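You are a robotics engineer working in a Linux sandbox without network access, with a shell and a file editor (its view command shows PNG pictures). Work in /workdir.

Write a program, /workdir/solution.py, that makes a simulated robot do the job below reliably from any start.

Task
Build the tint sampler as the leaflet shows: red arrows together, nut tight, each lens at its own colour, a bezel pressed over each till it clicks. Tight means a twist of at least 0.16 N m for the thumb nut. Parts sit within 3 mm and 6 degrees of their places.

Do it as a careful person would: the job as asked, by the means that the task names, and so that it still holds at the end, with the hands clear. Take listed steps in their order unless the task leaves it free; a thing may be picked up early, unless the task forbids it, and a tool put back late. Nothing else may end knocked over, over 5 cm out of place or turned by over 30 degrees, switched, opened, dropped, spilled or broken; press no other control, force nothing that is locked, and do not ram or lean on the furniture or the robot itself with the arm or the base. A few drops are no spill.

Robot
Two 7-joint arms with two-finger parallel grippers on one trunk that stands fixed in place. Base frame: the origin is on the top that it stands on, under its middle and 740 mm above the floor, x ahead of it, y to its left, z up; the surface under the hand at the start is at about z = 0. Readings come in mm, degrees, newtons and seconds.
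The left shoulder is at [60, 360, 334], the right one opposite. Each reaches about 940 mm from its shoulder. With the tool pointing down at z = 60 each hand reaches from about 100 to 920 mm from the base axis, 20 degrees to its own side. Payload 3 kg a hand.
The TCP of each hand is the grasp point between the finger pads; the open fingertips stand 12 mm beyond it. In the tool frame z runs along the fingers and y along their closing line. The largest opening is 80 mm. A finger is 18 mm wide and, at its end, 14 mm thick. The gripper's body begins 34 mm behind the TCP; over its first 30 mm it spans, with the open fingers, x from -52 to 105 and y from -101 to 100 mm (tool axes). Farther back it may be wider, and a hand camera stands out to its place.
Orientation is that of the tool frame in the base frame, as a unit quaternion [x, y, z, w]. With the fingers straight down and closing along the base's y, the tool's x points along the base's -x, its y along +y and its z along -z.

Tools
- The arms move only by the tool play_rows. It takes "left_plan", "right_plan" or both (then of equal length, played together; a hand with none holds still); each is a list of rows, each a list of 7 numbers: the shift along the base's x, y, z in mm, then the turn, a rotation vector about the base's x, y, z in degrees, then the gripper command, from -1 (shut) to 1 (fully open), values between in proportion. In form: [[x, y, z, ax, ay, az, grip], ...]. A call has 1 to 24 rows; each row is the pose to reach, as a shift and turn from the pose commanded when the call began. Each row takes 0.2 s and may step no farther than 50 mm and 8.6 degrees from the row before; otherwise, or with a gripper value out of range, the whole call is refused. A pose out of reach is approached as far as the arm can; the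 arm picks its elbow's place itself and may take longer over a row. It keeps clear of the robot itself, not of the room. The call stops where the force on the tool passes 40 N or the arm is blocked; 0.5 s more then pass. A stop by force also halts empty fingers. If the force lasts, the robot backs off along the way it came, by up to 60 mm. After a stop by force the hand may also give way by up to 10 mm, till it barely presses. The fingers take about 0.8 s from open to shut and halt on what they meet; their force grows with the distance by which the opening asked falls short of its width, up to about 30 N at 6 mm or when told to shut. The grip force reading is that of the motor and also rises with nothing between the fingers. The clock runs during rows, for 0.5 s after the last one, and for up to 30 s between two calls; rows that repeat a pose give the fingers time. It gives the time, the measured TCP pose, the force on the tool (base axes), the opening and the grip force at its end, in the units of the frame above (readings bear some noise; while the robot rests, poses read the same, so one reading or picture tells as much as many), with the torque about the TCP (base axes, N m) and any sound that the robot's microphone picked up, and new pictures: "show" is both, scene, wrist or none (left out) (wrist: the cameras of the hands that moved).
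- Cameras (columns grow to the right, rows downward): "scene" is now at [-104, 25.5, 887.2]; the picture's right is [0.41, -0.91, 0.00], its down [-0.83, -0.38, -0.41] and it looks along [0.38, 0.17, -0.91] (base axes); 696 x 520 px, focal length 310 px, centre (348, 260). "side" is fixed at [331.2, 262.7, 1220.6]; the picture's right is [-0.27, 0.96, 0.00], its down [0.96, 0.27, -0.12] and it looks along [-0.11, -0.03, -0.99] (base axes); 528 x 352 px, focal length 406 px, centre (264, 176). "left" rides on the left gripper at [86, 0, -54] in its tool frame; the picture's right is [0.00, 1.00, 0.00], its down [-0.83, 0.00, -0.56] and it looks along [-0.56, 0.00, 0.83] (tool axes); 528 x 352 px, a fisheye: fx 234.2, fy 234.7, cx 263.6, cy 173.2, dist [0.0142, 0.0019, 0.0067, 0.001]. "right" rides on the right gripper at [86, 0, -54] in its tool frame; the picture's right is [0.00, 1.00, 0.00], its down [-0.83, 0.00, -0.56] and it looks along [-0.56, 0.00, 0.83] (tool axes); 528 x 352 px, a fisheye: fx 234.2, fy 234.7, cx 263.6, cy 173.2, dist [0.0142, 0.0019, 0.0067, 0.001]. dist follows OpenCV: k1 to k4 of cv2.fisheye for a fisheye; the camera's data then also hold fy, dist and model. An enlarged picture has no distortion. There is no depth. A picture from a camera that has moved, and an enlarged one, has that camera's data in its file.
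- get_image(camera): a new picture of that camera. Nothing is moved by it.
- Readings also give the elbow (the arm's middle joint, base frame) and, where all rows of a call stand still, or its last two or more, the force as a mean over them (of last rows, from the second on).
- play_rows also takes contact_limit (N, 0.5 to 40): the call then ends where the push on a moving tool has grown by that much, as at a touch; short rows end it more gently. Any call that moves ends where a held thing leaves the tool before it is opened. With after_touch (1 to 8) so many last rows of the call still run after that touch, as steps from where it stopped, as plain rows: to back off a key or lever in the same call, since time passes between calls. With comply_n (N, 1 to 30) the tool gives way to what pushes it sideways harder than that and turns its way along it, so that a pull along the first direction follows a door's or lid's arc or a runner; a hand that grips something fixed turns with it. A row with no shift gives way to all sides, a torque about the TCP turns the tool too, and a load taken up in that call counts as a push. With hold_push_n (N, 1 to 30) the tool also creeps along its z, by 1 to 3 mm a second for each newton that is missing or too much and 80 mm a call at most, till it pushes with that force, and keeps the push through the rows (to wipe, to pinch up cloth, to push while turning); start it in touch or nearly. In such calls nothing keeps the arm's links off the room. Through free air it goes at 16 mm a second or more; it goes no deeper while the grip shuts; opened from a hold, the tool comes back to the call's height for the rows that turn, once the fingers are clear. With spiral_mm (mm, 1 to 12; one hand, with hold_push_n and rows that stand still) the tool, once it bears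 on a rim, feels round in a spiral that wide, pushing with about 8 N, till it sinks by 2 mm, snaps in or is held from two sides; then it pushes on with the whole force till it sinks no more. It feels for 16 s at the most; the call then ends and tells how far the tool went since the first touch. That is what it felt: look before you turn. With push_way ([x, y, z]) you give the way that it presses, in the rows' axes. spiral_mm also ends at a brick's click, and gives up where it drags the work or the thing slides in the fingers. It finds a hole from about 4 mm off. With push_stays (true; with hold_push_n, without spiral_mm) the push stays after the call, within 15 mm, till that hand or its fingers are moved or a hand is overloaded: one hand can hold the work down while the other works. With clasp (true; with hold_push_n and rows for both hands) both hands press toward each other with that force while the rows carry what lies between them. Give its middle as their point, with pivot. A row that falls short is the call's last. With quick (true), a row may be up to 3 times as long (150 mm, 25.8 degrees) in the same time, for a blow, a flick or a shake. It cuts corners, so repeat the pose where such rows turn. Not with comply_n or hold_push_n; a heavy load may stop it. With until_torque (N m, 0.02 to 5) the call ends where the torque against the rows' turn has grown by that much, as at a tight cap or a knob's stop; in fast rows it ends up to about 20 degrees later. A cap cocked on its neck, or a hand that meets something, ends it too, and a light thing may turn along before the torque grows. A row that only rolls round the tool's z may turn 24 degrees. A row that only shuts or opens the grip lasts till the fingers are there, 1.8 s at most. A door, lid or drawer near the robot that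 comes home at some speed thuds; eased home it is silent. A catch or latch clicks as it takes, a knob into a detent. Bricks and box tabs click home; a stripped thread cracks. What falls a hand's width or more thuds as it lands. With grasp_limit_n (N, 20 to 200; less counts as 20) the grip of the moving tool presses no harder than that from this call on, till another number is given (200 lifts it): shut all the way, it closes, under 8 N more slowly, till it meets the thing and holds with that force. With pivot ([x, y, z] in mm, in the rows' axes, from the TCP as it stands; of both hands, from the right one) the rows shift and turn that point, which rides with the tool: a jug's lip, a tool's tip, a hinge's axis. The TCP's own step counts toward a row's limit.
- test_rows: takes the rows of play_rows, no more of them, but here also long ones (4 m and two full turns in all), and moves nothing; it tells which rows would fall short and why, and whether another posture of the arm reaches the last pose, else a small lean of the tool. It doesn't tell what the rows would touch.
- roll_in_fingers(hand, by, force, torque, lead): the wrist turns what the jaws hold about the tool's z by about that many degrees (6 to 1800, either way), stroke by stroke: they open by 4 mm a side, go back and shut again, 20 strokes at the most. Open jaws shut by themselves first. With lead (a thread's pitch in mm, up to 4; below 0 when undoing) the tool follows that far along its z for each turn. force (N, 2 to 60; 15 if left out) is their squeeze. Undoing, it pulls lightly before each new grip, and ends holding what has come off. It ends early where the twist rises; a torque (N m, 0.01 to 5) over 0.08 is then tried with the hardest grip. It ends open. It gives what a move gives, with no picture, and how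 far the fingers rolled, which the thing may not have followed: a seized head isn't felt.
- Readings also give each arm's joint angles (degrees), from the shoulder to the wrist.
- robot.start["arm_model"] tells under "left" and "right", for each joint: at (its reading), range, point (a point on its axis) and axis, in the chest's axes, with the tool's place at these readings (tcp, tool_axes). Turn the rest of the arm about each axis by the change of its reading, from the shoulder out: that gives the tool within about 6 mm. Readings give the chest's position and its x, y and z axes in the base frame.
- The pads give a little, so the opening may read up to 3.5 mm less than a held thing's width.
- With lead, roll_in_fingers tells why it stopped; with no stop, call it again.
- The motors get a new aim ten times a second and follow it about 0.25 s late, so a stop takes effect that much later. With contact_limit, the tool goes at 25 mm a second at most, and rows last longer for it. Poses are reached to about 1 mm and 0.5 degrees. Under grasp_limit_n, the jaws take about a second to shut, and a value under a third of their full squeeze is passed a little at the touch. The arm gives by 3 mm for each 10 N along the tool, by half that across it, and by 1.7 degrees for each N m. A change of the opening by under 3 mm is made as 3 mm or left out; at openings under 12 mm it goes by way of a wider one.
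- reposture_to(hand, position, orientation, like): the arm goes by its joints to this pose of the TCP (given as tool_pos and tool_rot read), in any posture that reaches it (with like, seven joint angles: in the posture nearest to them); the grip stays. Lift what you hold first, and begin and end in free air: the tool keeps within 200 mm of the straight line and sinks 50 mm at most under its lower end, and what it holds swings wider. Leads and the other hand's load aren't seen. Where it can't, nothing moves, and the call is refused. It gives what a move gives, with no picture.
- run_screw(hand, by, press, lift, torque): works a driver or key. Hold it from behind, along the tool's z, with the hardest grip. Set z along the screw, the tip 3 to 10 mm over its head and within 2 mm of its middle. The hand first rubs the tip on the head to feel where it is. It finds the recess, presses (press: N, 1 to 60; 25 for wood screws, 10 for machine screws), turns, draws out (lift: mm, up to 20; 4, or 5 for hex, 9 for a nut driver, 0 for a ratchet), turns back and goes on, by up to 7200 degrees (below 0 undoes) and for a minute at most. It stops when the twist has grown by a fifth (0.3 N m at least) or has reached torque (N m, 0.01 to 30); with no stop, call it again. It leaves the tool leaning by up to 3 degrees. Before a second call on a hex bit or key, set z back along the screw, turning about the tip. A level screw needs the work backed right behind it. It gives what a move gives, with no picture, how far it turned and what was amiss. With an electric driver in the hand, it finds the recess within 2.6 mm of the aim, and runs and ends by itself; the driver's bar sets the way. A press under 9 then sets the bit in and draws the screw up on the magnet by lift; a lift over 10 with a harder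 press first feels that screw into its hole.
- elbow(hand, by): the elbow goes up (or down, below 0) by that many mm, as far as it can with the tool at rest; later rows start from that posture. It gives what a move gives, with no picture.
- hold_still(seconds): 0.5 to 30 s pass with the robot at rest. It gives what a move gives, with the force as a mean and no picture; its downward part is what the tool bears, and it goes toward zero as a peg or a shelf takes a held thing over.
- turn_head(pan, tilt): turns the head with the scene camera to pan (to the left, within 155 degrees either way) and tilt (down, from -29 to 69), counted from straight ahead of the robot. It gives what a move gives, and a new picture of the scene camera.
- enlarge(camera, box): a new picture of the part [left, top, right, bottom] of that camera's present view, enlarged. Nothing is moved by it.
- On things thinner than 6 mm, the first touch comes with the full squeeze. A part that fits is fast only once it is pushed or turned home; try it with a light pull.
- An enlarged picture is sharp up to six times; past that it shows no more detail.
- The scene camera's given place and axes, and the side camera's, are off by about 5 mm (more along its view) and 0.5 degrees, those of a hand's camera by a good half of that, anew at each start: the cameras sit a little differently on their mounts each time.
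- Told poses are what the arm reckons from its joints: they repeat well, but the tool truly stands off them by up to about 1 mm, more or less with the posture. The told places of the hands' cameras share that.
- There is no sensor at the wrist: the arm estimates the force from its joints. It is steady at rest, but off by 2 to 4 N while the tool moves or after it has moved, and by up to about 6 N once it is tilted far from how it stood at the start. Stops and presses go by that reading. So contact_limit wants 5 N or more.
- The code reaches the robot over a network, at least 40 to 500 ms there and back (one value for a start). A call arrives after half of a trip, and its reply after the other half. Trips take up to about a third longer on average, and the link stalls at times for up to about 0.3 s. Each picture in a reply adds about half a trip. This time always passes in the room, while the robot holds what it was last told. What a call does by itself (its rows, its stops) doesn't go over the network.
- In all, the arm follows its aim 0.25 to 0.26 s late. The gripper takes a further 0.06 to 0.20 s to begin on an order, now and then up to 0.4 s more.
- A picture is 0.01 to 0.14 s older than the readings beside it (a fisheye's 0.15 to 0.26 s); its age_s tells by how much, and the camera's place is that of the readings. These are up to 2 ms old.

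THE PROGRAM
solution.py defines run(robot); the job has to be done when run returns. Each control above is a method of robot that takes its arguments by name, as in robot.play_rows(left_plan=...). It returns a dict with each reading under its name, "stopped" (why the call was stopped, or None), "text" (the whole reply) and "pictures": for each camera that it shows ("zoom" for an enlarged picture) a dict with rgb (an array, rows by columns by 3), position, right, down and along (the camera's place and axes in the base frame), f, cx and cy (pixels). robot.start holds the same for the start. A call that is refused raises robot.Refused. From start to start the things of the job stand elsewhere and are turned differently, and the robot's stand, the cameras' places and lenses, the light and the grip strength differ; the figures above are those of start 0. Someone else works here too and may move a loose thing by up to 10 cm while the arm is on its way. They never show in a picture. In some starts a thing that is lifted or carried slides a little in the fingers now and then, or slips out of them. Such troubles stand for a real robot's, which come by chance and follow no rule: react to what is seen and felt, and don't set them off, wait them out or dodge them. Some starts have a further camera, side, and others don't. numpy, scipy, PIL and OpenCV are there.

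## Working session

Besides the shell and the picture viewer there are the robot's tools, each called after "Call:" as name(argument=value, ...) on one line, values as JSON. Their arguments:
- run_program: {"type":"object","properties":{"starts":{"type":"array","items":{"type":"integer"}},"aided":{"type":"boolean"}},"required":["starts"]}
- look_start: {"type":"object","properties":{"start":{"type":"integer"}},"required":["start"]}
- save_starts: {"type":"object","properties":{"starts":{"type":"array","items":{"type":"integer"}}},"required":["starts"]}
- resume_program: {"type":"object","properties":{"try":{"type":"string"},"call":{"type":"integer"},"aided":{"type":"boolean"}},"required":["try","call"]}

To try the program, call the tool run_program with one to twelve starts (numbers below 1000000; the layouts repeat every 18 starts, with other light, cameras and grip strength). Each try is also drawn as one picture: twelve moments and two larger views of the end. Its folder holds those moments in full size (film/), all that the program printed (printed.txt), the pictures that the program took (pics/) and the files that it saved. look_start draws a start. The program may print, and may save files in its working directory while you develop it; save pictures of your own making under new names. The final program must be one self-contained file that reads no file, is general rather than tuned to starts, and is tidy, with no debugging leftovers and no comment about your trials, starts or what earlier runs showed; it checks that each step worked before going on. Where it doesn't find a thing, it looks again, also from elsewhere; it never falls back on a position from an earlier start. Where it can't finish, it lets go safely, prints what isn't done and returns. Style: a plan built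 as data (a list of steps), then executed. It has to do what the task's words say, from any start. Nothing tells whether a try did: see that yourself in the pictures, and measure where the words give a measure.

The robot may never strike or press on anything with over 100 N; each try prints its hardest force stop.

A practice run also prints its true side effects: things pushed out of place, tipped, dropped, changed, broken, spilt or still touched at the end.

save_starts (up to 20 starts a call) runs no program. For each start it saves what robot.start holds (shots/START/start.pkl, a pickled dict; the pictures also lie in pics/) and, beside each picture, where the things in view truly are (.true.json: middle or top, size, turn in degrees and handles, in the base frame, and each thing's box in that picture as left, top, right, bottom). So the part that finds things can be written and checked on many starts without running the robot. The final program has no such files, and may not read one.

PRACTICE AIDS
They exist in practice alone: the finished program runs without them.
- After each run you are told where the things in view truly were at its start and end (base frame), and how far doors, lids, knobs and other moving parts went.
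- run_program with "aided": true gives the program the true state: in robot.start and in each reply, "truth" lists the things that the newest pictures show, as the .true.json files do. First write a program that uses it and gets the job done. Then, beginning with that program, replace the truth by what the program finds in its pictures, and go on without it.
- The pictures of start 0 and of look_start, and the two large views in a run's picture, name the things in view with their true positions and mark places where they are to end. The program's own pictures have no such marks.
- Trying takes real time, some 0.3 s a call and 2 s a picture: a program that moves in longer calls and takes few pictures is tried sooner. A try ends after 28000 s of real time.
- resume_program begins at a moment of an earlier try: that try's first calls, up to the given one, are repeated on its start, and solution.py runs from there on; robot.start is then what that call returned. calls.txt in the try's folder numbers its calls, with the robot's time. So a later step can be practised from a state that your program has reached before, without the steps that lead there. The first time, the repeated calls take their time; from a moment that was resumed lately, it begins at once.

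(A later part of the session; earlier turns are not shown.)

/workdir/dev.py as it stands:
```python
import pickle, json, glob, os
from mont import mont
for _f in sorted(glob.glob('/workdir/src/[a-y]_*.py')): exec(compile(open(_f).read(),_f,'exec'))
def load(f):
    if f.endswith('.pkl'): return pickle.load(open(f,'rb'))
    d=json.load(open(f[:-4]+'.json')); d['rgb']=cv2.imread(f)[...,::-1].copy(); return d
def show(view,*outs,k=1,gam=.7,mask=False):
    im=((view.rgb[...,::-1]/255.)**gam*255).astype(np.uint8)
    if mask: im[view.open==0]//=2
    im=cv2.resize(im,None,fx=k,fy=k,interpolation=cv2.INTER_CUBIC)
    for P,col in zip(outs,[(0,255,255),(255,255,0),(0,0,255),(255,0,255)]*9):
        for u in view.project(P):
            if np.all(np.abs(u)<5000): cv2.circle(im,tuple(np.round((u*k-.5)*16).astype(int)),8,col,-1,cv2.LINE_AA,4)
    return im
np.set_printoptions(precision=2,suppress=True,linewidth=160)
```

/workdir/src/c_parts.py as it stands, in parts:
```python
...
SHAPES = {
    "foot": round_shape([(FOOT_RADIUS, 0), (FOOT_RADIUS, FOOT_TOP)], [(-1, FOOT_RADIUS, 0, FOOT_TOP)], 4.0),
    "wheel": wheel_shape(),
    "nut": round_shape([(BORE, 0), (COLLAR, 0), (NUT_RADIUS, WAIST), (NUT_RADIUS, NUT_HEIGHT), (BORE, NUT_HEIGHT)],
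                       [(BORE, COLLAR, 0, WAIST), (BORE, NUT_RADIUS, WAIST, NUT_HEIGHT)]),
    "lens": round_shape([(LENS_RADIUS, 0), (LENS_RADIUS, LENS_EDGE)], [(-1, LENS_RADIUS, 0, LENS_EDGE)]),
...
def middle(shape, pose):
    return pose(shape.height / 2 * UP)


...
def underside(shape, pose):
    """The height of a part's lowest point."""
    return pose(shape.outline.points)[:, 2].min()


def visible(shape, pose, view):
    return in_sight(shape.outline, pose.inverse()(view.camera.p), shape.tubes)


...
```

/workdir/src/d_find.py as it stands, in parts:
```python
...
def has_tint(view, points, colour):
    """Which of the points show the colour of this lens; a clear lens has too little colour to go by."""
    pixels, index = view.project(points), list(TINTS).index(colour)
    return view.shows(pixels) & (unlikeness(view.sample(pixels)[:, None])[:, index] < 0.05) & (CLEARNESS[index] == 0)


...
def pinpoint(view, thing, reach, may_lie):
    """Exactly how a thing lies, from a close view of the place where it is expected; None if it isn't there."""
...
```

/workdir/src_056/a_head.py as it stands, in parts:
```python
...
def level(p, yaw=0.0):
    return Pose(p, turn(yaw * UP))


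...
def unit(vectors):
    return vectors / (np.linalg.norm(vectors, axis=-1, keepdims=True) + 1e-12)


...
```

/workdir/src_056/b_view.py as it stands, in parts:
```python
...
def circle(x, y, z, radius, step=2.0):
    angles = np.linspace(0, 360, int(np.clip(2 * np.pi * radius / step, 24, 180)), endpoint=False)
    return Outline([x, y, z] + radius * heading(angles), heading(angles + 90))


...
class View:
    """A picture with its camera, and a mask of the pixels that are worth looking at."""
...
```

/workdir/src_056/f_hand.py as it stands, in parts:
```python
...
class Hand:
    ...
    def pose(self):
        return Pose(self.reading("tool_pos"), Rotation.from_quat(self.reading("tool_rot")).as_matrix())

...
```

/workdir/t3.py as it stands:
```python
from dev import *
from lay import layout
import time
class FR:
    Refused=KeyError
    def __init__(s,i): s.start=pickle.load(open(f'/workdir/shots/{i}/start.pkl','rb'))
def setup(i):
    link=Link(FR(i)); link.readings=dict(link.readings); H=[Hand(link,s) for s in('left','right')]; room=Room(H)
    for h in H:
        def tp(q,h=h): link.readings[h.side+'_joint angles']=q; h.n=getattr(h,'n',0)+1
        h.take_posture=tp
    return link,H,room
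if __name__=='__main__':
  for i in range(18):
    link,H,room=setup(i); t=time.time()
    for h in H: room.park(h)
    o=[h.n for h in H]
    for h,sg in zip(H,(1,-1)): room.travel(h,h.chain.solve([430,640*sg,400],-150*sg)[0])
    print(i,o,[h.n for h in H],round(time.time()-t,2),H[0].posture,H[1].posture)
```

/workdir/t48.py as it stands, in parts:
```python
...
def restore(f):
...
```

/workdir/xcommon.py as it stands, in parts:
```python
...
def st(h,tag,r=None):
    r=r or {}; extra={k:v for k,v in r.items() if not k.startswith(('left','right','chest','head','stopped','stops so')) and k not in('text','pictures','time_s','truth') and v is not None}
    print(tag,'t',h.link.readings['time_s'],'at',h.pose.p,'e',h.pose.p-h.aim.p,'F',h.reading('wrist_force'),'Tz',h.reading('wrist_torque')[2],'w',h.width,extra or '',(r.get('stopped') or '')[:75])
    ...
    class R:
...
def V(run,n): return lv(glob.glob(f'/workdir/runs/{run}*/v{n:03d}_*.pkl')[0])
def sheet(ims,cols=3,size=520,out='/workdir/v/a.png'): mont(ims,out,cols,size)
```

```bash
cd /workdir && grep -n -B8 -A4 "call 610" runs/058_start7/trace.txt | cut -c1-200; cat > t83.py <<'E'
from t48 import *
from xcommon import lv,V,sheet
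cases=[('058_start2','s279',24,'purple',[234.8,255.9,18.9]),('058_start2','s347',26,'purple',[235.4,256.2,20]),('058_start2','s481',30,'purple',[235.2,256.2,20]),('058_start7','s445',43,'green',[379.1,300.3,20]),
('058_start33','s333',31,'yellow',[418.7,308.4,20]),('058_start33','s527',49,'green',[398.5,342.7,20]),('058_start33','s1083',78,'grey',[584,-114.3,20]),('058_start33','s1093',79,'grey',[609.4,-86.2,36.3])]
ims=[]
for run,s,n,c,p in cases:
    job=restore(f'runs/{run}/{s}.pkl'); st=job.stock; lens=st.lenses[c]
    v=V(run,n); lens.pose=level(p); log=[]
    o=View.locate
    def loc(self,*a,o=o):
        r=o(self,*a); log.append(r); return r
    View.locate=loc
    P=pinpoint(v,lens,35,st.may_lie); View.locate=o
    print(run,n,P and P.p)
    for f in sorted(log,key=lambda f:-f.support)[:3]:
        print('    %.2f'%f.support,middle(SHAPES['lens'],f.pose),'tilt %.0f under %.1f facing %.2f tint %.2f'%(f.pose.tilt,underside(SHAPES['lens'],f.pose),unit(v.camera.p-f.pose.p)@f.pose.R[:,2],has_tint(v,f.pose(circle(0,0,2.25,15.).points),c).mean()))
    P=max(log,key=lambda f:f.support).pose
    ims.append(show(v,P(visible(SHAPES['lens'],P,v).points)))
ims+=[show(V('058_start7',n)) for n in (68,71)]+[show(V('058_start33',n)) for n in (74,77)]
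sheet(ims,4,450)
E
python t83.py
```

```text
282-1354.6   hold [-0.31 -0.06 12.58] tilt 179.2 sup 0.97 w 38.2
283-1354.6   chamfer False v050_chamfer
284-1354.6    REFUSED reposture_to was refused: it found no way there; nothing moved call 602
285-1354.6    REFUSED reposture_to was refused: it found no way there; nothing moved call 602
286-1363.7   travel left merit 23.7 [318. 142.  90.] yaw -120 [ 38.  -1.   2. 167.   1.  14. -80.]
287-1365.3   look v051_hold
288-1365.3   hold [-0.31 -0.07 12.63] tilt 179.2 sup 0.99 w 38.2
289-1365.3   wheel [392.09 170.43  23.09] yaw -1.0 tilt 0.0 sup 0.75
290:1373.7    ! call 610 play_rows stopped in row 21 (left hand): the force on the tool passed its limit at 40 N (the readings are from after the stop); the commanded pose is now the measured one None
291-1373.7   rock (7, np.float64(1.0697002624025849)) 2.58 xy [-0.15 -0.11] F [0.2 0.3 0.1] w 38.2
292-1377.2   wheel [392.13 170.67  23.07] yaw -1.0 tilt 0.0 sup 0.60
293-1377.2   pocket [-0.04  0.23  0.32] yaw -0.0 tilt 0.0 0.78 0.72 v052_pocket
294-1377.2   FIT green lens [-0.32 -0.4   2.5 ] tilt 0.2
058_start2 24 None
    0.63 [234.69 253.74  14.3 ] tilt 58 under -3.9 facing 0.03 tint 0.00
    0.58 [235.45 241.66  23.13] tilt 54 under 5.6 facing 0.11 tint 0.00
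    0.47 [251.69 265.7   20.07] tilt 53 under 2.7 facing 0.12 tint 0.00
058_start2 26 None
    0.74 [234.21 296.8   21.54] tilt 57 under 3.5 facing 0.00 tint 0.00
    0.69 [227.47 297.86  19.82] tilt 57 under 1.7 facing -0.00 tint 0.00
    0.63 [234.31 253.09  14.51] tilt 58 under -3.6 facing 0.03 tint 0.00
058_start2 30 None
    0.80 [233.8  296.59  21.77] tilt 57 under 3.7 facing 0.00 tint 0.00
    0.69 [226.59 297.57  20.16] tilt 57 under 2.1 facing -0.00 tint 0.00
    0.61 [234.12 253.09  14.5 ] tilt 58 under -3.6 facing 0.03 tint 0.00
058_start7 43 None
    0.56 [368.07 284.88  29.82] tilt 55 under 12.1 facing 0.10 tint 0.00
    0.55 [372.04 293.5   19.66] tilt 59 under 1.4 facing 0.03 tint 0.00
    0.54 [377.46 303.12  13.81] tilt 46 under -2.2 facing 0.21 tint 0.45
058_start33 31 None
    0.60 [408.14 300.49  33.48] tilt 57 under 15.4 facing 0.03 tint 0.53
    0.45 [415.19 293.26  18.78] tilt 55 under 1.2 facing 0.11 tint 0.00
    0.44 [400.55 324.46  21.68] tilt 54 under 4.2 facing 0.13 tint 0.00
058_start33 49 None
    0.54 [378.25 344.99  30.23] tilt 58 under 12.1 facing 0.02 tint 0.00
    0.49 [388.16 334.04  35.94] tilt 65 under 16.9 facing -0.11 tint 0.45
    0.49 [397.8  345.78  15.42] tilt 46 under -0.5 facing 0.20 tint 0.72
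058_start33 78 [597.65 -85.    17.51]
    0.59 [598.61 -85.61  19.26] tilt 75 under -0.6 facing 0.74 tint 0.00
    0.58 [598.06 -85.44  19.68] tilt 15 under 12.2 facing 0.94 tint 0.00
    0.54 [602.45 -85.87  27.62] tilt 75 under 7.7 facing 0.73 tint 0.00
058_start33 79 [580.01 -70.77  38.25]
    0.63 [578.34 -69.74  39.35] tilt 61 under 20.8 facing 0.81 tint 0.00
    0.54 [590.23 -72.07  17.27] tilt 29 under 5.5 facing 0.99 tint 0.00
    0.49 [587.28 -82.23  11.65] tilt 30 under -0.3 facing 0.99 tint 0.00
```

View /workdir/v/a.png

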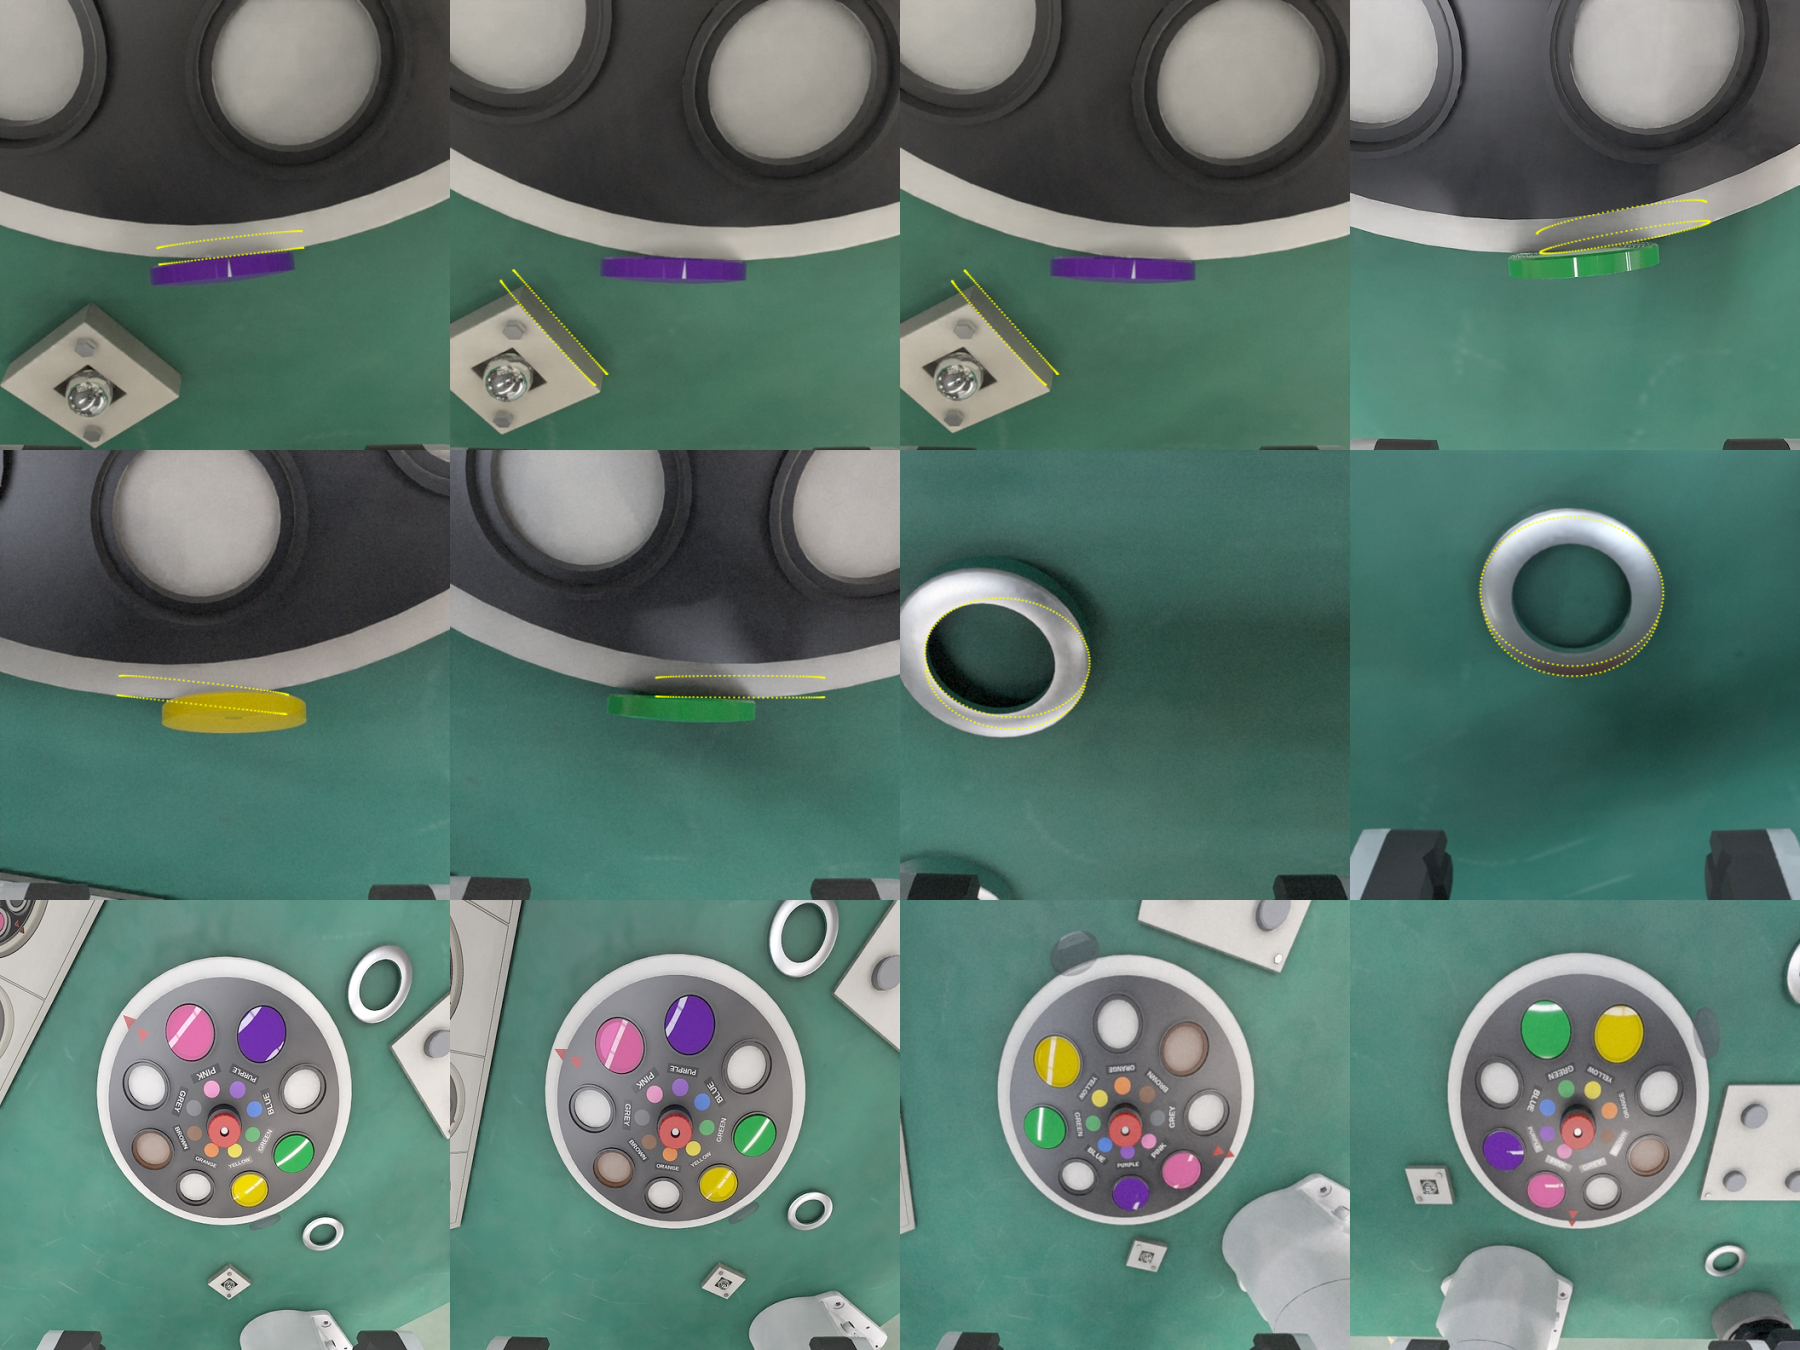

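```bash
cd /workdir && cat build.py && python build.py final && wc solution.py && python -m py_compile solution.py && grep -n -i -E "debug|trace|open\(|pickle|truth|hook" solution.py | head -20
```

```text
import glob,sys
files=sorted(glob.glob('/workdir/src/[a-y]_*.py'))
text=''.join(open(f).read().rstrip('\n')+'\n\n\n' for f in files).rstrip('\n')+'\n'
if 'final' not in sys.argv: text+=open('/workdir/src/z_debug.py').read()
for extra in sys.argv[1:]:
    if extra.endswith('.py'): text+=open(extra).read()
open('/workdir/solution.py','w').write(text); compile(text,'solution.py','exec'); print(len(text.splitlines()),'lines')
2054 lines
  2054  12466 104736 solution.py
205:    def trace(self, outline, pose):
234:            pixels, normals = self.trace(outline, moved(change))
260:        pixels, normals = self.trace(outline, guess)
```

```bash
cd /workdir && cp solution.py solution_final_059.py && cp -r src src_059 && sed -n 1,520p solution.py
```

```text
"""Builds the tint sampler: wheel on the foot, thumb nut tight, eight lenses, eight bezels.

Lengths are in mm and angles in degrees, in the base frame unless a name says otherwise.
"""
import re
from collections import namedtuple
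from contextlib import suppress
from itertools import islice

import cv2
import numpy as np
from scipy.ndimage import distance_transform_edt, gaussian_filter1d, map_coordinates, maximum_filter
from scipy.optimize import linear_sum_assignment
from scipy.spatial.transform import Rotation

# ---------------------------------------------------------------- poses

UP = np.array([0.0, 0.0, 1.0])


def turn(vector):
    """The rotation matrix of a rotation vector."""
    return Rotation.from_rotvec(np.array(vector, float), degrees=True).as_matrix()


def turn_of(matrix):
    return Rotation.from_matrix(matrix).as_rotvec(degrees=True)


def heading(degrees):
    """Level unit vectors at these angles from the x axis."""
    a = np.radians(degrees)
    return np.stack([np.cos(a), np.sin(a), np.zeros_like(a)], -1)


def bearing(vector):
    return np.degrees(np.arctan2(vector[..., 1], vector[..., 0]))


def wrap(degrees):
    return (degrees + 180.0) % 360.0 - 180.0


def apart(a, b=(0.0, 0.0)):
    """The level distance between points."""
    return np.linalg.norm(np.asarray(a)[..., :2] - np.asarray(b)[..., :2], axis=-1)


class Pose:
    """A frame: its origin p and its axes as the columns of R."""

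    def __init__(self, p, R=np.eye(3)):
        self.p, self.R = np.array(p, float), np.array(R, float)

    def __matmul__(self, other):
        return Pose(self(other.p), self.R @ other.R)

    def __call__(self, points):
        return np.asarray(points, float) @ self.R.T + self.p

    def inverse(self):
        return Pose(-self.p @ self.R, self.R.T)

    def shifted(self, by):
        return Pose(self.p + by, self.R)

    def turned(self, by, about=None):
        about = self.p if about is None else about
        return Pose(about + turn(by) @ (self.p - about), turn(by) @ self.R)

    @property
    def yaw(self):
        return float(bearing(self.R[:, 0]))

    @property
    def tilt(self):
        return float(np.degrees(np.arccos(np.clip(self.R[2, 2], -1, 1))))


def level(p, yaw=0.0):
    return Pose(p, turn(yaw * UP))


def tool_axes(yaws, lean=0.0):
    """The tool with its fingers down and its camera looking along a heading; it leans toward the camera."""
    return turn(np.multiply.outer(yaws, UP)) @ turn([0, -lean, 0]) @ np.diag([-1.0, 1.0, -1.0])


def unit(vectors):
    return vectors / (np.linalg.norm(vectors, axis=-1, keepdims=True) + 1e-12)


def dot(a, b):
    return (a * b).sum(-1, keepdims=True)


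def grid(*axes):
    """Every combination of the values, one to a row."""
    return np.stack(np.meshgrid(*axes, indexing="ij"), -1).reshape(-1, len(axes)).astype(float)


# ---------------------------------------------------------------- pictures

Outline = namedtuple("Outline", "points tangents")
Fit = namedtuple("Fit", "pose support")


def circle(x, y, z, radius, step=2.0):
    angles = np.linspace(0, 360, int(np.clip(2 * np.pi * radius / step, 24, 180)), endpoint=False)
    return Outline([x, y, z] + radius * heading(angles), heading(angles + 90))


def line(start, end, count=20):
    return Outline(np.linspace(start, end, count), np.tile(unit(np.subtract(end, start)), (count, 1)))


def joined(outlines):
    return Outline(*(np.vstack(arrays) for arrays in zip(*outlines)))


def in_sight(outline, eye, tubes):
    """The part of an outline that tubes along z (x, y, inner and outer radius, foot, top) don't hide."""
    points = outline.points
    rays, seen = unit(eye - points), np.ones(len(points), bool)
    across = rays[:, :2]
    for x, y, inner, outer, *ends in tubes:
        start = points[:, :2] - [x, y]
        enter, leave = np.sort([(z - points[:, 2]) / (rays[:, 2] + 1e-9) for z in ends], 0)
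        enter = np.maximum(enter, 0.35)
        nearest = np.clip(-(start * across).sum(1) / ((across ** 2).sum(1) + 1e-9), enter, leave)
        radii = [np.linalg.norm(start + across * way[:, None], axis=1) for way in (enter, leave, nearest)]
        seen &= (leave < enter) | (np.max(radii, 0) < inner) | (np.min(radii, 0) > outer)
    return Outline(points[seen], outline.tangents[seen])


def thin_edges(rgb, blur):
    """Edges one pixel wide, as complex numbers of doubled angle whose size nears 1 on a clear edge."""
    smooth = cv2.GaussianBlur(rgb, (0, 0), blur)
    slope = (cv2.Sobel(smooth, cv2.CV_32F, 1, 0) + 1j * cv2.Sobel(smooth, cv2.CV_32F, 0, 1)) * blur / 8
    doubled = (slope ** 2).sum(2)
    gradient = 100 * np.sqrt(doubled)
    ridge = cv2.Canny(gradient.real.astype(np.int16), gradient.imag.astype(np.int16), 50, 70, L2gradient=True) > 0
    return ridge * doubled / (np.abs(doubled) + (0.04 * (smooth.mean(2) + 16)) ** 2)


def widened(edges, width):
    """Thin edges spread out to this many pixels."""
    real, imaginary = (cv2.GaussianBlur(part.astype(np.float32), (0, 0), width) for part in (edges.real, edges.imag))
    field = (real + 1j * imaginary) * width * np.sqrt(2 * np.pi)
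    return field / np.maximum(1, np.abs(field))


def told_camera(picture):
    axes = np.column_stack([picture["right"], picture["down"], picture["along"]])
    return Pose(picture["position"], Rotation.from_matrix(axes).as_matrix())


class View:
    """A picture with its camera, and a mask of the pixels that are worth looking at."""

    def __init__(self, picture, camera):
        self.rgb = np.asarray(picture["rgb"], np.float32)
        self.camera = camera
        self.focal = np.array([picture["f"], picture.get("fy", picture["f"])])
        self.centre = np.array([picture["cx"], picture["cy"]])
        self.fisheye = picture.get("dist")
        self.size = np.array(self.rgb.shape[1::-1])
        self.open = np.ones(self.rgb.shape[:2], np.uint8)
        if self.fisheye is not None:
            rows, columns = np.indices(self.open.shape)
            self.open[np.hypot(columns - self.centre[0], rows - self.centre[1]) > 1.08 * self.focal[0]] = 0

    def project(self, points):
        local = (np.asarray(points, float) - self.camera.p) @ self.camera.R
        if self.fisheye is None:
            return local[..., :2] / np.maximum(local[..., 2:], 1.0) * self.focal + self.centre
        off = np.linalg.norm(local[..., :2], axis=-1, keepdims=True) + 1e-9
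        angle = np.arctan2(off, local[..., 2:])
        bent = angle * np.polyval([*self.fisheye[::-1], 1.0], angle ** 2)
        return local[..., :2] / off * bent * self.focal + self.centre

    def scale(self, points):
        """Pixels for each mm at these points."""
        return self.focal[0] / np.linalg.norm(np.asarray(points) - self.camera.p, axis=-1)

    def hide(self, points):
        """Masks the convex body with these corners."""
        hull = cv2.convexHull(np.clip(self.project(points), -8000, 8000).astype(np.int32))
        cv2.fillConvexPoly(self.open, hull, 0)

    def shows(self, pixels):
        inside = ((pixels > 3) & (pixels < self.size - 3)).all(-1)
        at = np.clip(pixels, 0, self.size - 1).astype(int)
        return inside & (self.open[at[..., 1], at[..., 0]] > 0)

    def sample(self, pixels):
        at = [pixels[..., 1] - 0.5, pixels[..., 0] - 0.5]
        return np.stack([map_coordinates(self.rgb[..., k], at, order=1, mode="nearest") for k in range(3)], -1)

    def colours(self, points):
        """The colours at those of the points that are in the picture."""
        pixels = self.project(points)
        return self.sample(pixels[self.shows(pixels)])

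    def trace(self, outline, pose):
        """An outline in the picture: its pixels and their normals."""
        pixels = self.project(pose(outline.points))
        along = unit(self.project(pose(outline.points + 0.1 * outline.tangents)) - pixels)
        return pixels, along[:, ::-1] * [1, -1]

    def edges(self, pixels, normals, reach):
        """The clearest edge within reach (pixels) across each point: its pixel and its contrast."""
        steps = np.arange(-np.ceil(reach.max()) - 3, np.ceil(reach.max()) + 3.1, 0.5)
        across = pixels[:, None] + steps[:, None] * normals[:, None]
        along = normals[:, None, ::-1] * [1, -1]
        profiles = np.mean([self.sample(across + k * along) for k in (-2.4, -1.2, 0, 1.2, 2.4)], 0)
        slope = np.linalg.norm(gaussian_filter1d(profiles, 2.0, axis=1, order=1, mode="nearest"), axis=2)
        before, here, after = slope[:, :-2], slope[:, 1:-1], slope[:, 2:]
        off = steps[1:-1] / reach[:, None]
        merit = here * (here >= before) * (here > after) * (np.abs(off) <= 1) * (1 - 0.6 * off ** 2)
        rows, best = np.arange(len(pixels)), merit.argmax(1)
        before, here, after = before[rows, best], here[rows, best], after[rows, best]
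        shift = steps[1:-1][best] + 0.25 * (before - after) / np.minimum(before - 2 * here + after, -1e-9)
        found = merit[rows, best] > 0
        return pixels + (shift * found)[:, None] * normals, found * here / (profiles[rows, best + 1].mean(1) + 16)

    def refine(self, outline, guess, spread, change):
        """Moves a pose, from a first change of the guess, till its outline lies on the picture's edges."""
        def moved(change):
            return guess @ Pose(change[:3], turn(change[3:]))

        stiffness = np.diag(1 / np.square(spread))
        for reach in (0.8, 0.6, 0.4):
            pixels, normals = self.trace(outline, moved(change))
            width = np.maximum(reach * self.scale(moved(change)(outline.points)), 1.5)
            seen = self.shows(pixels + normals * width[:, None]) & self.shows(pixels - normals * width[:, None])
            if seen.sum() < 20:
                return Fit(guess, 0.0)
            points, normals, width = outline.points[seen], normals[seen], width[seen]
            edges, contrast = self.edges(pixels[seen], normals, width)
            trust = np.clip((contrast - 0.006) / 0.02, 0, 1)

            def misses(change):
                return ((self.project(moved(change)(points)) - edges) * normals).sum(1)

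            slopes = np.column_stack([(misses(change + 0.01 * e) - misses(change)) / 0.01 for e in np.eye(6)])
            for _ in range(4):
                miss = misses(change)
                weight = 0.25 * trust / (1 + (miss / (0.5 * width)) ** 2) ** 2
                change = change - np.linalg.solve(slopes.T @ (slopes * weight[:, None]) + stiffness,
                                                  slopes.T @ (miss * weight) + stiffness @ change)
        return Fit(moved(change), float(np.mean((trust > 0.2) & (np.abs(misses(change)) < 0.6 * width))))

    def locate(self, shape, guess, spread):
        """Fits a shape to the picture; the support is the share of its visible outline that lies on edges.

        spread holds the expected errors of the guess: three shifts and three turns in its own axes.
        """
        outline = in_sight(shape.outline, guess.inverse()(self.camera.p), shape.tubes)
        pixels, normals = self.trace(outline, guess)
        seen = np.flatnonzero(self.shows(pixels))
        if len(seen) < 20:
            return Fit(guess, 0.0)
        seen = seen[::1 + len(seen) // 200]
        facing = (normals[seen, 0] - 1j * normals[seen, 1]) ** 2
        scale = np.median(self.scale(guess(outline.points[seen])))
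        edges = thin_edges(self.rgb, np.clip(0.35 * scale, 1.0, 1.8)) * self.open
        lever = np.repeat([1.0, np.degrees(1 / shape.radius)], 3)
        random = np.random.default_rng(0)
        changes = random.normal(size=(2400, 6)) * spread
        for tolerance in (1.2, 0.6, 0.3):
            turns = guess.R @ turn(changes[:, 3:])
            pixels = self.project(outline.points[seen] @ turns.transpose(0, 2, 1) + guess(changes[:, None, :3]))
            at = np.clip(pixels, 0, self.size - 1).astype(int)
            field = widened(edges, max(0.8, tolerance * scale))
            scores = (field[at[..., 1], at[..., 0]] * facing).real.mean(1) - 0.004 * ((changes / spread) ** 2).sum(1)
            best = changes[np.argsort(-scores)[:40]]
            jitter = np.minimum(0.5 * np.asarray(spread), 0.6 * tolerance * lever)
            changes = np.repeat(best, 20, 0) + random.normal(size=(800, 6)) * jitter
        return max((self.refine(outline, guess, spread, change) for change in best[:12:4]), key=lambda fit: fit.support)


# ---------------------------------------------------------------- the parts
# Each part's frame stands in the middle of its underside; the x axis points at the red arrow.

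FOOT_RADIUS, FOOT_TOP, STUD_TOP, PITCH = 125.7, 22.0, 58.0, 1.25
WHEEL_RADIUS, PLATE, WINDOW, RIM_TOP, HUB_RADIUS, HUB_TOP = 112.8, 4.0, 17.57, 7.5, 16.5, 24.0
RIM_RADIUS = 22.9
NUT_RADIUS, NUT_HEIGHT, WAIST, COLLAR, BORE = 14.9, 15.0, 6.2, 8.0, 4.3
LENS_RADIUS, LENS_EDGE, CHAMFER, PEG_TOP = 20.0, 4.5, 1.2, 20.0
BEZEL_RADIUS, BEZEL_HOLE, BEZEL_WALL, BEZEL_TOP, SKIRT, LIP = 26.5, 17.4, 8.25, 9.0, 23.9, 5.7
POCKET_ANGLES = 22.5 + 45.0 * np.arange(8)
POCKETS = 80.0 * heading(POCKET_ANGLES) + PLATE * UP
DOTS = 32.0 * heading(POCKET_ANGLES) + PLATE * UP

LEAFLET_DEPTH, LEAFLET_WIDTH, LEAFLET_HEIGHT = 151.0, 422.0, 264.0

# The lenses' own colours, in the leaflet's order, and the share of the ground that shows through each.
TINTS = {"yellow": (77, 63, 0), "orange": (95, 30, 0), "brown": (79, 52, 33), "grey": (58, 58, 58),
         "pink": (82, 29, 49), "purple": (49, 15, 86), "blue": (6, 31, 95), "green": (18, 93, 33)}
CLEARNESS = np.array([0.36 * (colour in ("brown", "grey")) for colour in TINTS])

SMALL = ("nut", "lens", "bezel")

# The room that each kind takes up, as posts round its axis: radius and top.
BULK = {
    "foot": [(FOOT_RADIUS, FOOT_TOP), (10.0, STUD_TOP)],
    "wheel": [(WHEEL_RADIUS, RIM_TOP), (HUB_RADIUS, HUB_TOP)],
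    "nut": [(NUT_RADIUS, NUT_HEIGHT)],
    "lens": [(LENS_RADIUS, LENS_EDGE + 1.5)],
    "bezel": [(BEZEL_RADIUS, BEZEL_TOP)],
    "peg": [(34.0, 8.0), (10.0, PEG_TOP)],
}

Shape = namedtuple("Shape", "outline tubes radius height")


def wheel_shape(covered=(), nut=False):
    """The wheel, with bezels on the covered pockets."""
    edges = [circle(*dot, 7.68) for dot in DOTS] + [circle(0, 0, z, WHEEL_RADIUS, 4.0) for z in (0.0, PLATE)]
    tubes = [(0, 0, -1, HUB_RADIUS, PLATE, HUB_TOP + NUT_HEIGHT * nut), (0, 0, 104, WHEEL_RADIUS, 0.0, PLATE)]
    for index, (x, y, _) in enumerate(POCKETS):
        if index in covered:
            tubes.append((x, y, -1, BEZEL_RADIUS, PLATE, PLATE + BEZEL_WALL))
            edges += [circle(x, y, PLATE + BEZEL_WALL, BEZEL_RADIUS), circle(x, y, PLATE + BEZEL_TOP, BEZEL_HOLE)]
        else:
            tubes += [(x, y, WINDOW, RIM_RADIUS, 0.0, PLATE), (x, y, 20.5, RIM_RADIUS, PLATE, RIM_TOP)]
            edges += [circle(x, y, z, WINDOW) for z in (0.0, PLATE)] + [circle(x, y, RIM_TOP, RIM_RADIUS, 3.0)]
    return Shape(joined(edges), tubes, WHEEL_RADIUS, PLATE)


def round_shape(corners, tubes, step=1.0):
    """A turned part, from the radius and height of each edge and its tubes (inner and outer radius, foot, top)."""
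    edges = [circle(0, 0, z, radius, step) for radius, z in corners]
    return Shape(joined(edges), [(0, 0, *tube) for tube in tubes], *max(corners))


SHAPES = {
    "foot": round_shape([(FOOT_RADIUS, 0), (FOOT_RADIUS, FOOT_TOP)], [(-1, FOOT_RADIUS, 0, FOOT_TOP)], 4.0),
    "wheel": wheel_shape(),
    "nut": round_shape([(BORE, 0), (COLLAR, 0), (NUT_RADIUS, WAIST), (NUT_RADIUS, NUT_HEIGHT), (BORE, NUT_HEIGHT)],
                       [(BORE, COLLAR, 0, WAIST), (BORE, NUT_RADIUS, WAIST, NUT_HEIGHT)]),
    "lens": round_shape([(LENS_RADIUS, 0), (LENS_RADIUS, LENS_EDGE)], [(-1, LENS_RADIUS, 0, LENS_EDGE)]),
    "bezel": round_shape([(SKIRT, 0), (BEZEL_RADIUS, 0), (BEZEL_RADIUS, BEZEL_WALL),
                          (BEZEL_HOLE, BEZEL_TOP), (BEZEL_HOLE, LIP)],
                         [(SKIRT, BEZEL_RADIUS, 0, LIP), (BEZEL_HOLE, BEZEL_RADIUS, LIP, BEZEL_WALL)]),
}


def middle(shape, pose):
    return pose(shape.height / 2 * UP)


def overturned(shape, pose):
    return pose @ Pose(shape.height * UP, turn([180, 0, 0]))


def underside(shape, pose):
    """The height of a part's lowest point."""
    return pose(shape.outline.points)[:, 2].min()


def visible(shape, pose, view):
    return in_sight(shape.outline, pose.inverse()(view.camera.p), shape.tubes)


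def leaflet_border(margin):
    """Points round the sloping leaflet, this far outside its edge; its frame lies in the middle of its lower edge."""
    slope = np.array([LEAFLET_DEPTH, 0.0, LEAFLET_HEIGHT])
    low, high, side = -margin * unit(slope), slope + margin * unit(slope), np.array([0, LEAFLET_WIDTH / 2 + margin, 0])
    corners = [low - side, low + side, high + side, high - side]
    return np.vstack([np.linspace(corners[k - 1], corners[k], 12) for k in range(4)])


def envelope(pose, radius, height):
    """Points round the foot and the top of a cylinder."""
    ring = radius * heading(np.arange(0, 360, 30))
    return pose(np.vstack([ring, ring + height * UP]))


class Thing:
    """A part of the sampler, or a peg of the lens tray. Its pose is None till it has been seen."""

    def __init__(self, kind, colour=None, pose=None):
        self.kind, self.colour, self.pose = kind, colour, pose
        self.name = f"{colour} {kind}" if colour else kind
        self.seat = None  # its pose in the wheel's frame, once it is fitted
        self.rest = None  # the place of the mat on which it last lay flat
        self.rough = False  # seen by the head's camera alone

    @property
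    def posts(self):
        hulls = [(radius, envelope(self.pose, radius, top)) for radius, top in BULK[self.kind]]
        return [(*hull.mean(0)[:2], radius, hull[:, 2].max()) for radius, hull in hulls]


# ---------------------------------------------------------------- finding things

def flat(*heights):
    return [level(height * UP) for height in heights]


def resting(kind, floors, tilts):
    """The poses over x = y = 0 in which a part lies on these floors with these tilts, to every side."""
    shape, poses = SHAPES[kind], []
    for floor, tilt, yaw in grid(floors, tilts, range(0, 45, 5) if kind == "wheel" else [0]):
        for way in range(0, 360, 30 if tilt % 180 else 360):
            pose = level([0, 0, 0], yaw + way).turned(tilt * heading(way + 90))
            poses.append(pose.shifted(floor * UP - [*middle(shape, pose)[:2], underside(shape, pose)]))
    return poses


def slant(pose):
    """How far a part is from lying level, either side up."""
    return min(pose.tilt, 180 - pose.tilt)


def matches(view, shape, lies, centre, reach):
    """Where a shape matches the edges within reach of a point: Fits, the best first.

    lies are the poses, at x = y = 0, in which it may lie. The search runs in the picture as it would look from above.
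    """
    tops = [middle(shape, lie)[2] + shape.height / 2 for lie in lies]
    centre, eye = np.array([*centre[:2], np.mean(tops)]), view.camera.p
    step = min(3.0, shape.radius / 20)
    half = int((reach + 1.4 * shape.radius) / step)
    offsets = step * np.arange(-half, half + 1)
    pixels = view.project(centre + grid(offsets, offsets, [0])).reshape(len(offsets), -1, 2)
    zoom = step * view.scale(centre)
    smooth = cv2.GaussianBlur(view.rgb, (0, 0), 0.35 * zoom)
    from_above = cv2.remap(smooth, (pixels - 0.5).astype(np.float32), None, cv2.INTER_LINEAR)
    field = widened(thin_edges(from_above, max(1.0, 0.7 / zoom)) * view.shows(pixels), 1.2)

    def flattened(points):
        return (eye + (points - eye) * (centre[2] - eye[2]) / (points[:, 2:] - eye[2]) - centre)[:, :2] / step

    found = []
    for lie, top in zip(lies, tops):
        growth = (centre[2] - eye[2]) / (top - eye[2])
        pose = lie.shifted((eye + (centre - eye) / growth) * [1, 1, 0])
        outline = visible(shape, pose, view)
        points = flattened(pose(outline.points))
        along = unit(flattened(pose(outline.points + 0.1 * outline.tangents)) - points)
        size = int(np.abs(points).max()) + 1
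        pattern = np.zeros((2 * size + 1, 2 * size + 1), complex)
        np.add.at(pattern, tuple(np.round(points).astype(int).T + size), (along[:, 0] - 1j * along[:, 1]) ** 2)
        scores = sum(cv2.filter2D(part(field).astype(np.float32), -1, part(pattern), borderType=cv2.BORDER_CONSTANT)
                     for part in (np.real, np.imag)) / len(points)
        for row, column in np.argwhere((scores == maximum_filter(scores, 15)) & (scores > 0.3)):
            shift = np.array([offsets[row], offsets[column], 0.0])
            if np.abs(shift).max() <= reach:
                found.append(Fit(pose.shifted(shift / growth), float(scores[row, column])))
    return sorted(found, key=lambda fit: -fit.support)


def find_leaflet(view):
    """The leaflet is the sloping sheet that is whiter than all that lies round it."""
    white = cv2.GaussianBlur(view.rgb.min(2), (0, 0), 1.5) / np.percentile(view.rgb.min(2), 95)

    def whiteness(points):
        at = np.clip(view.project(points), 0, view.size - 1).astype(int)
        return white[at[..., 1], at[..., 0]]

    best = np.array([500.0, 0.0, 0.0])
    for reach, step in (([250, 650, 30], [14, 14, 5]), ([15, 15, 5], [3, 3, 1])):
        tries = best + grid(*(np.arange(-r, r + 1, s) for r, s in zip(reach, step)))
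        axes, places = turn(tries[:, 2:] * UP).transpose(0, 2, 1), tries[:, None] * [1, 1, 0]
        inside, outside = (whiteness(leaflet_border(margin) @ axes + places) for margin in (-9, 9))
        scores = np.clip(inside - outside, -0.4, 0.4).mean(1)
        best = tries[scores.argmax()]
    return Fit(level(best * [1, 1, 0], best[2]), float(scores.max() / 0.4))


def redness(colours):
    return (colours[..., 0] - colours[..., 1:].max(-1)) / (colours.sum(-1) + 30)


def ring_colour(view, pose, radii, height):
    """The median colour on rings round a part's axis; NaN if they are out of sight."""
    colours = view.colours(pose(np.vstack([circle(0, 0, height, radius).points for radius in radii])))
    return np.median(colours, 0) if len(colours) else np.full(3, np.nan)


def credible(view, kind, pose):
    """The nut is red but for the collar on its underside. Other parts, seen edge-on, could be any straight edges."""
    facing = unit(view.camera.p - pose.p) @ pose.R[:, 2]
    if kind != "nut":
        return abs(facing) > (min(0.42, 0.55 / view.scale(pose.p)) if kind == "lens" else 0.42)
    rings = joined(circle(0, 0, NUT_HEIGHT - 2, radius) for radius in (7.0, 9.5, 12.0))
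    red = redness(view.colours(pose(rings.points))) > 0.16
    return red.sum() > (0.88 if facing > 0.3 else 0.5) * len(red)


def facing_arrow(view, kind, pose):
    """The pose of the foot or the wheel, turned so that its x axis points at the red arrow; None if none shows."""
    radius, height, step = (118.0, FOOT_TOP, 0.25) if kind == "foot" else (103.5, PLATE, 45.0)
    angles = np.arange(0.0, 360.0, step)
    patch = grid([radius - 2.5, radius, radius + 2.5], np.arange(-3.0, 3.1), [height])
    pixels = view.project(pose(patch @ turn(angles[:, None] * UP).transpose(0, 2, 1)))
    red = (redness(view.sample(pixels)) * view.shows(pixels)).mean(1)
    return pose @ level([0, 0, 0], angles[red.argmax()]) if red.max() > np.median(red) + 0.07 else None


def unlikeness(colours):
    """How far colours are from the tints, whatever their brightness."""
    return np.nan_to_num(((unit(colours) - unit(np.array(list(TINTS.values())))) ** 2).sum(-1))


def tint_misfits(view, lens):
    """How badly the lens at a pose suits each tint, allowing for the ground that is seen beside it."""
    rings = np.multiply.outer([LENS_RADIUS - 4, LENS_RADIUS + 4], heading(np.arange(0, 360, 10))) + LENS_EDGE * UP
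    pixels = view.project(lens(rings))
    inside, ground = view.sample(pixels[:, view.shows(pixels).all(0)])
    return dict(zip(TINTS, unlikeness(np.median(inside - CLEARNESS[:, None, None] * ground, 1))))


def has_tint(view, points, colour):
    """Which of the points show the colour of this lens; a clear lens has too little colour to go by."""
    pixels, index = view.project(points), list(TINTS).index(colour)
    return view.shows(pixels) & (unlikeness(view.sample(pixels)[:, None])[:, index] < 0.05) & (CLEARNESS[index] == 0)
```

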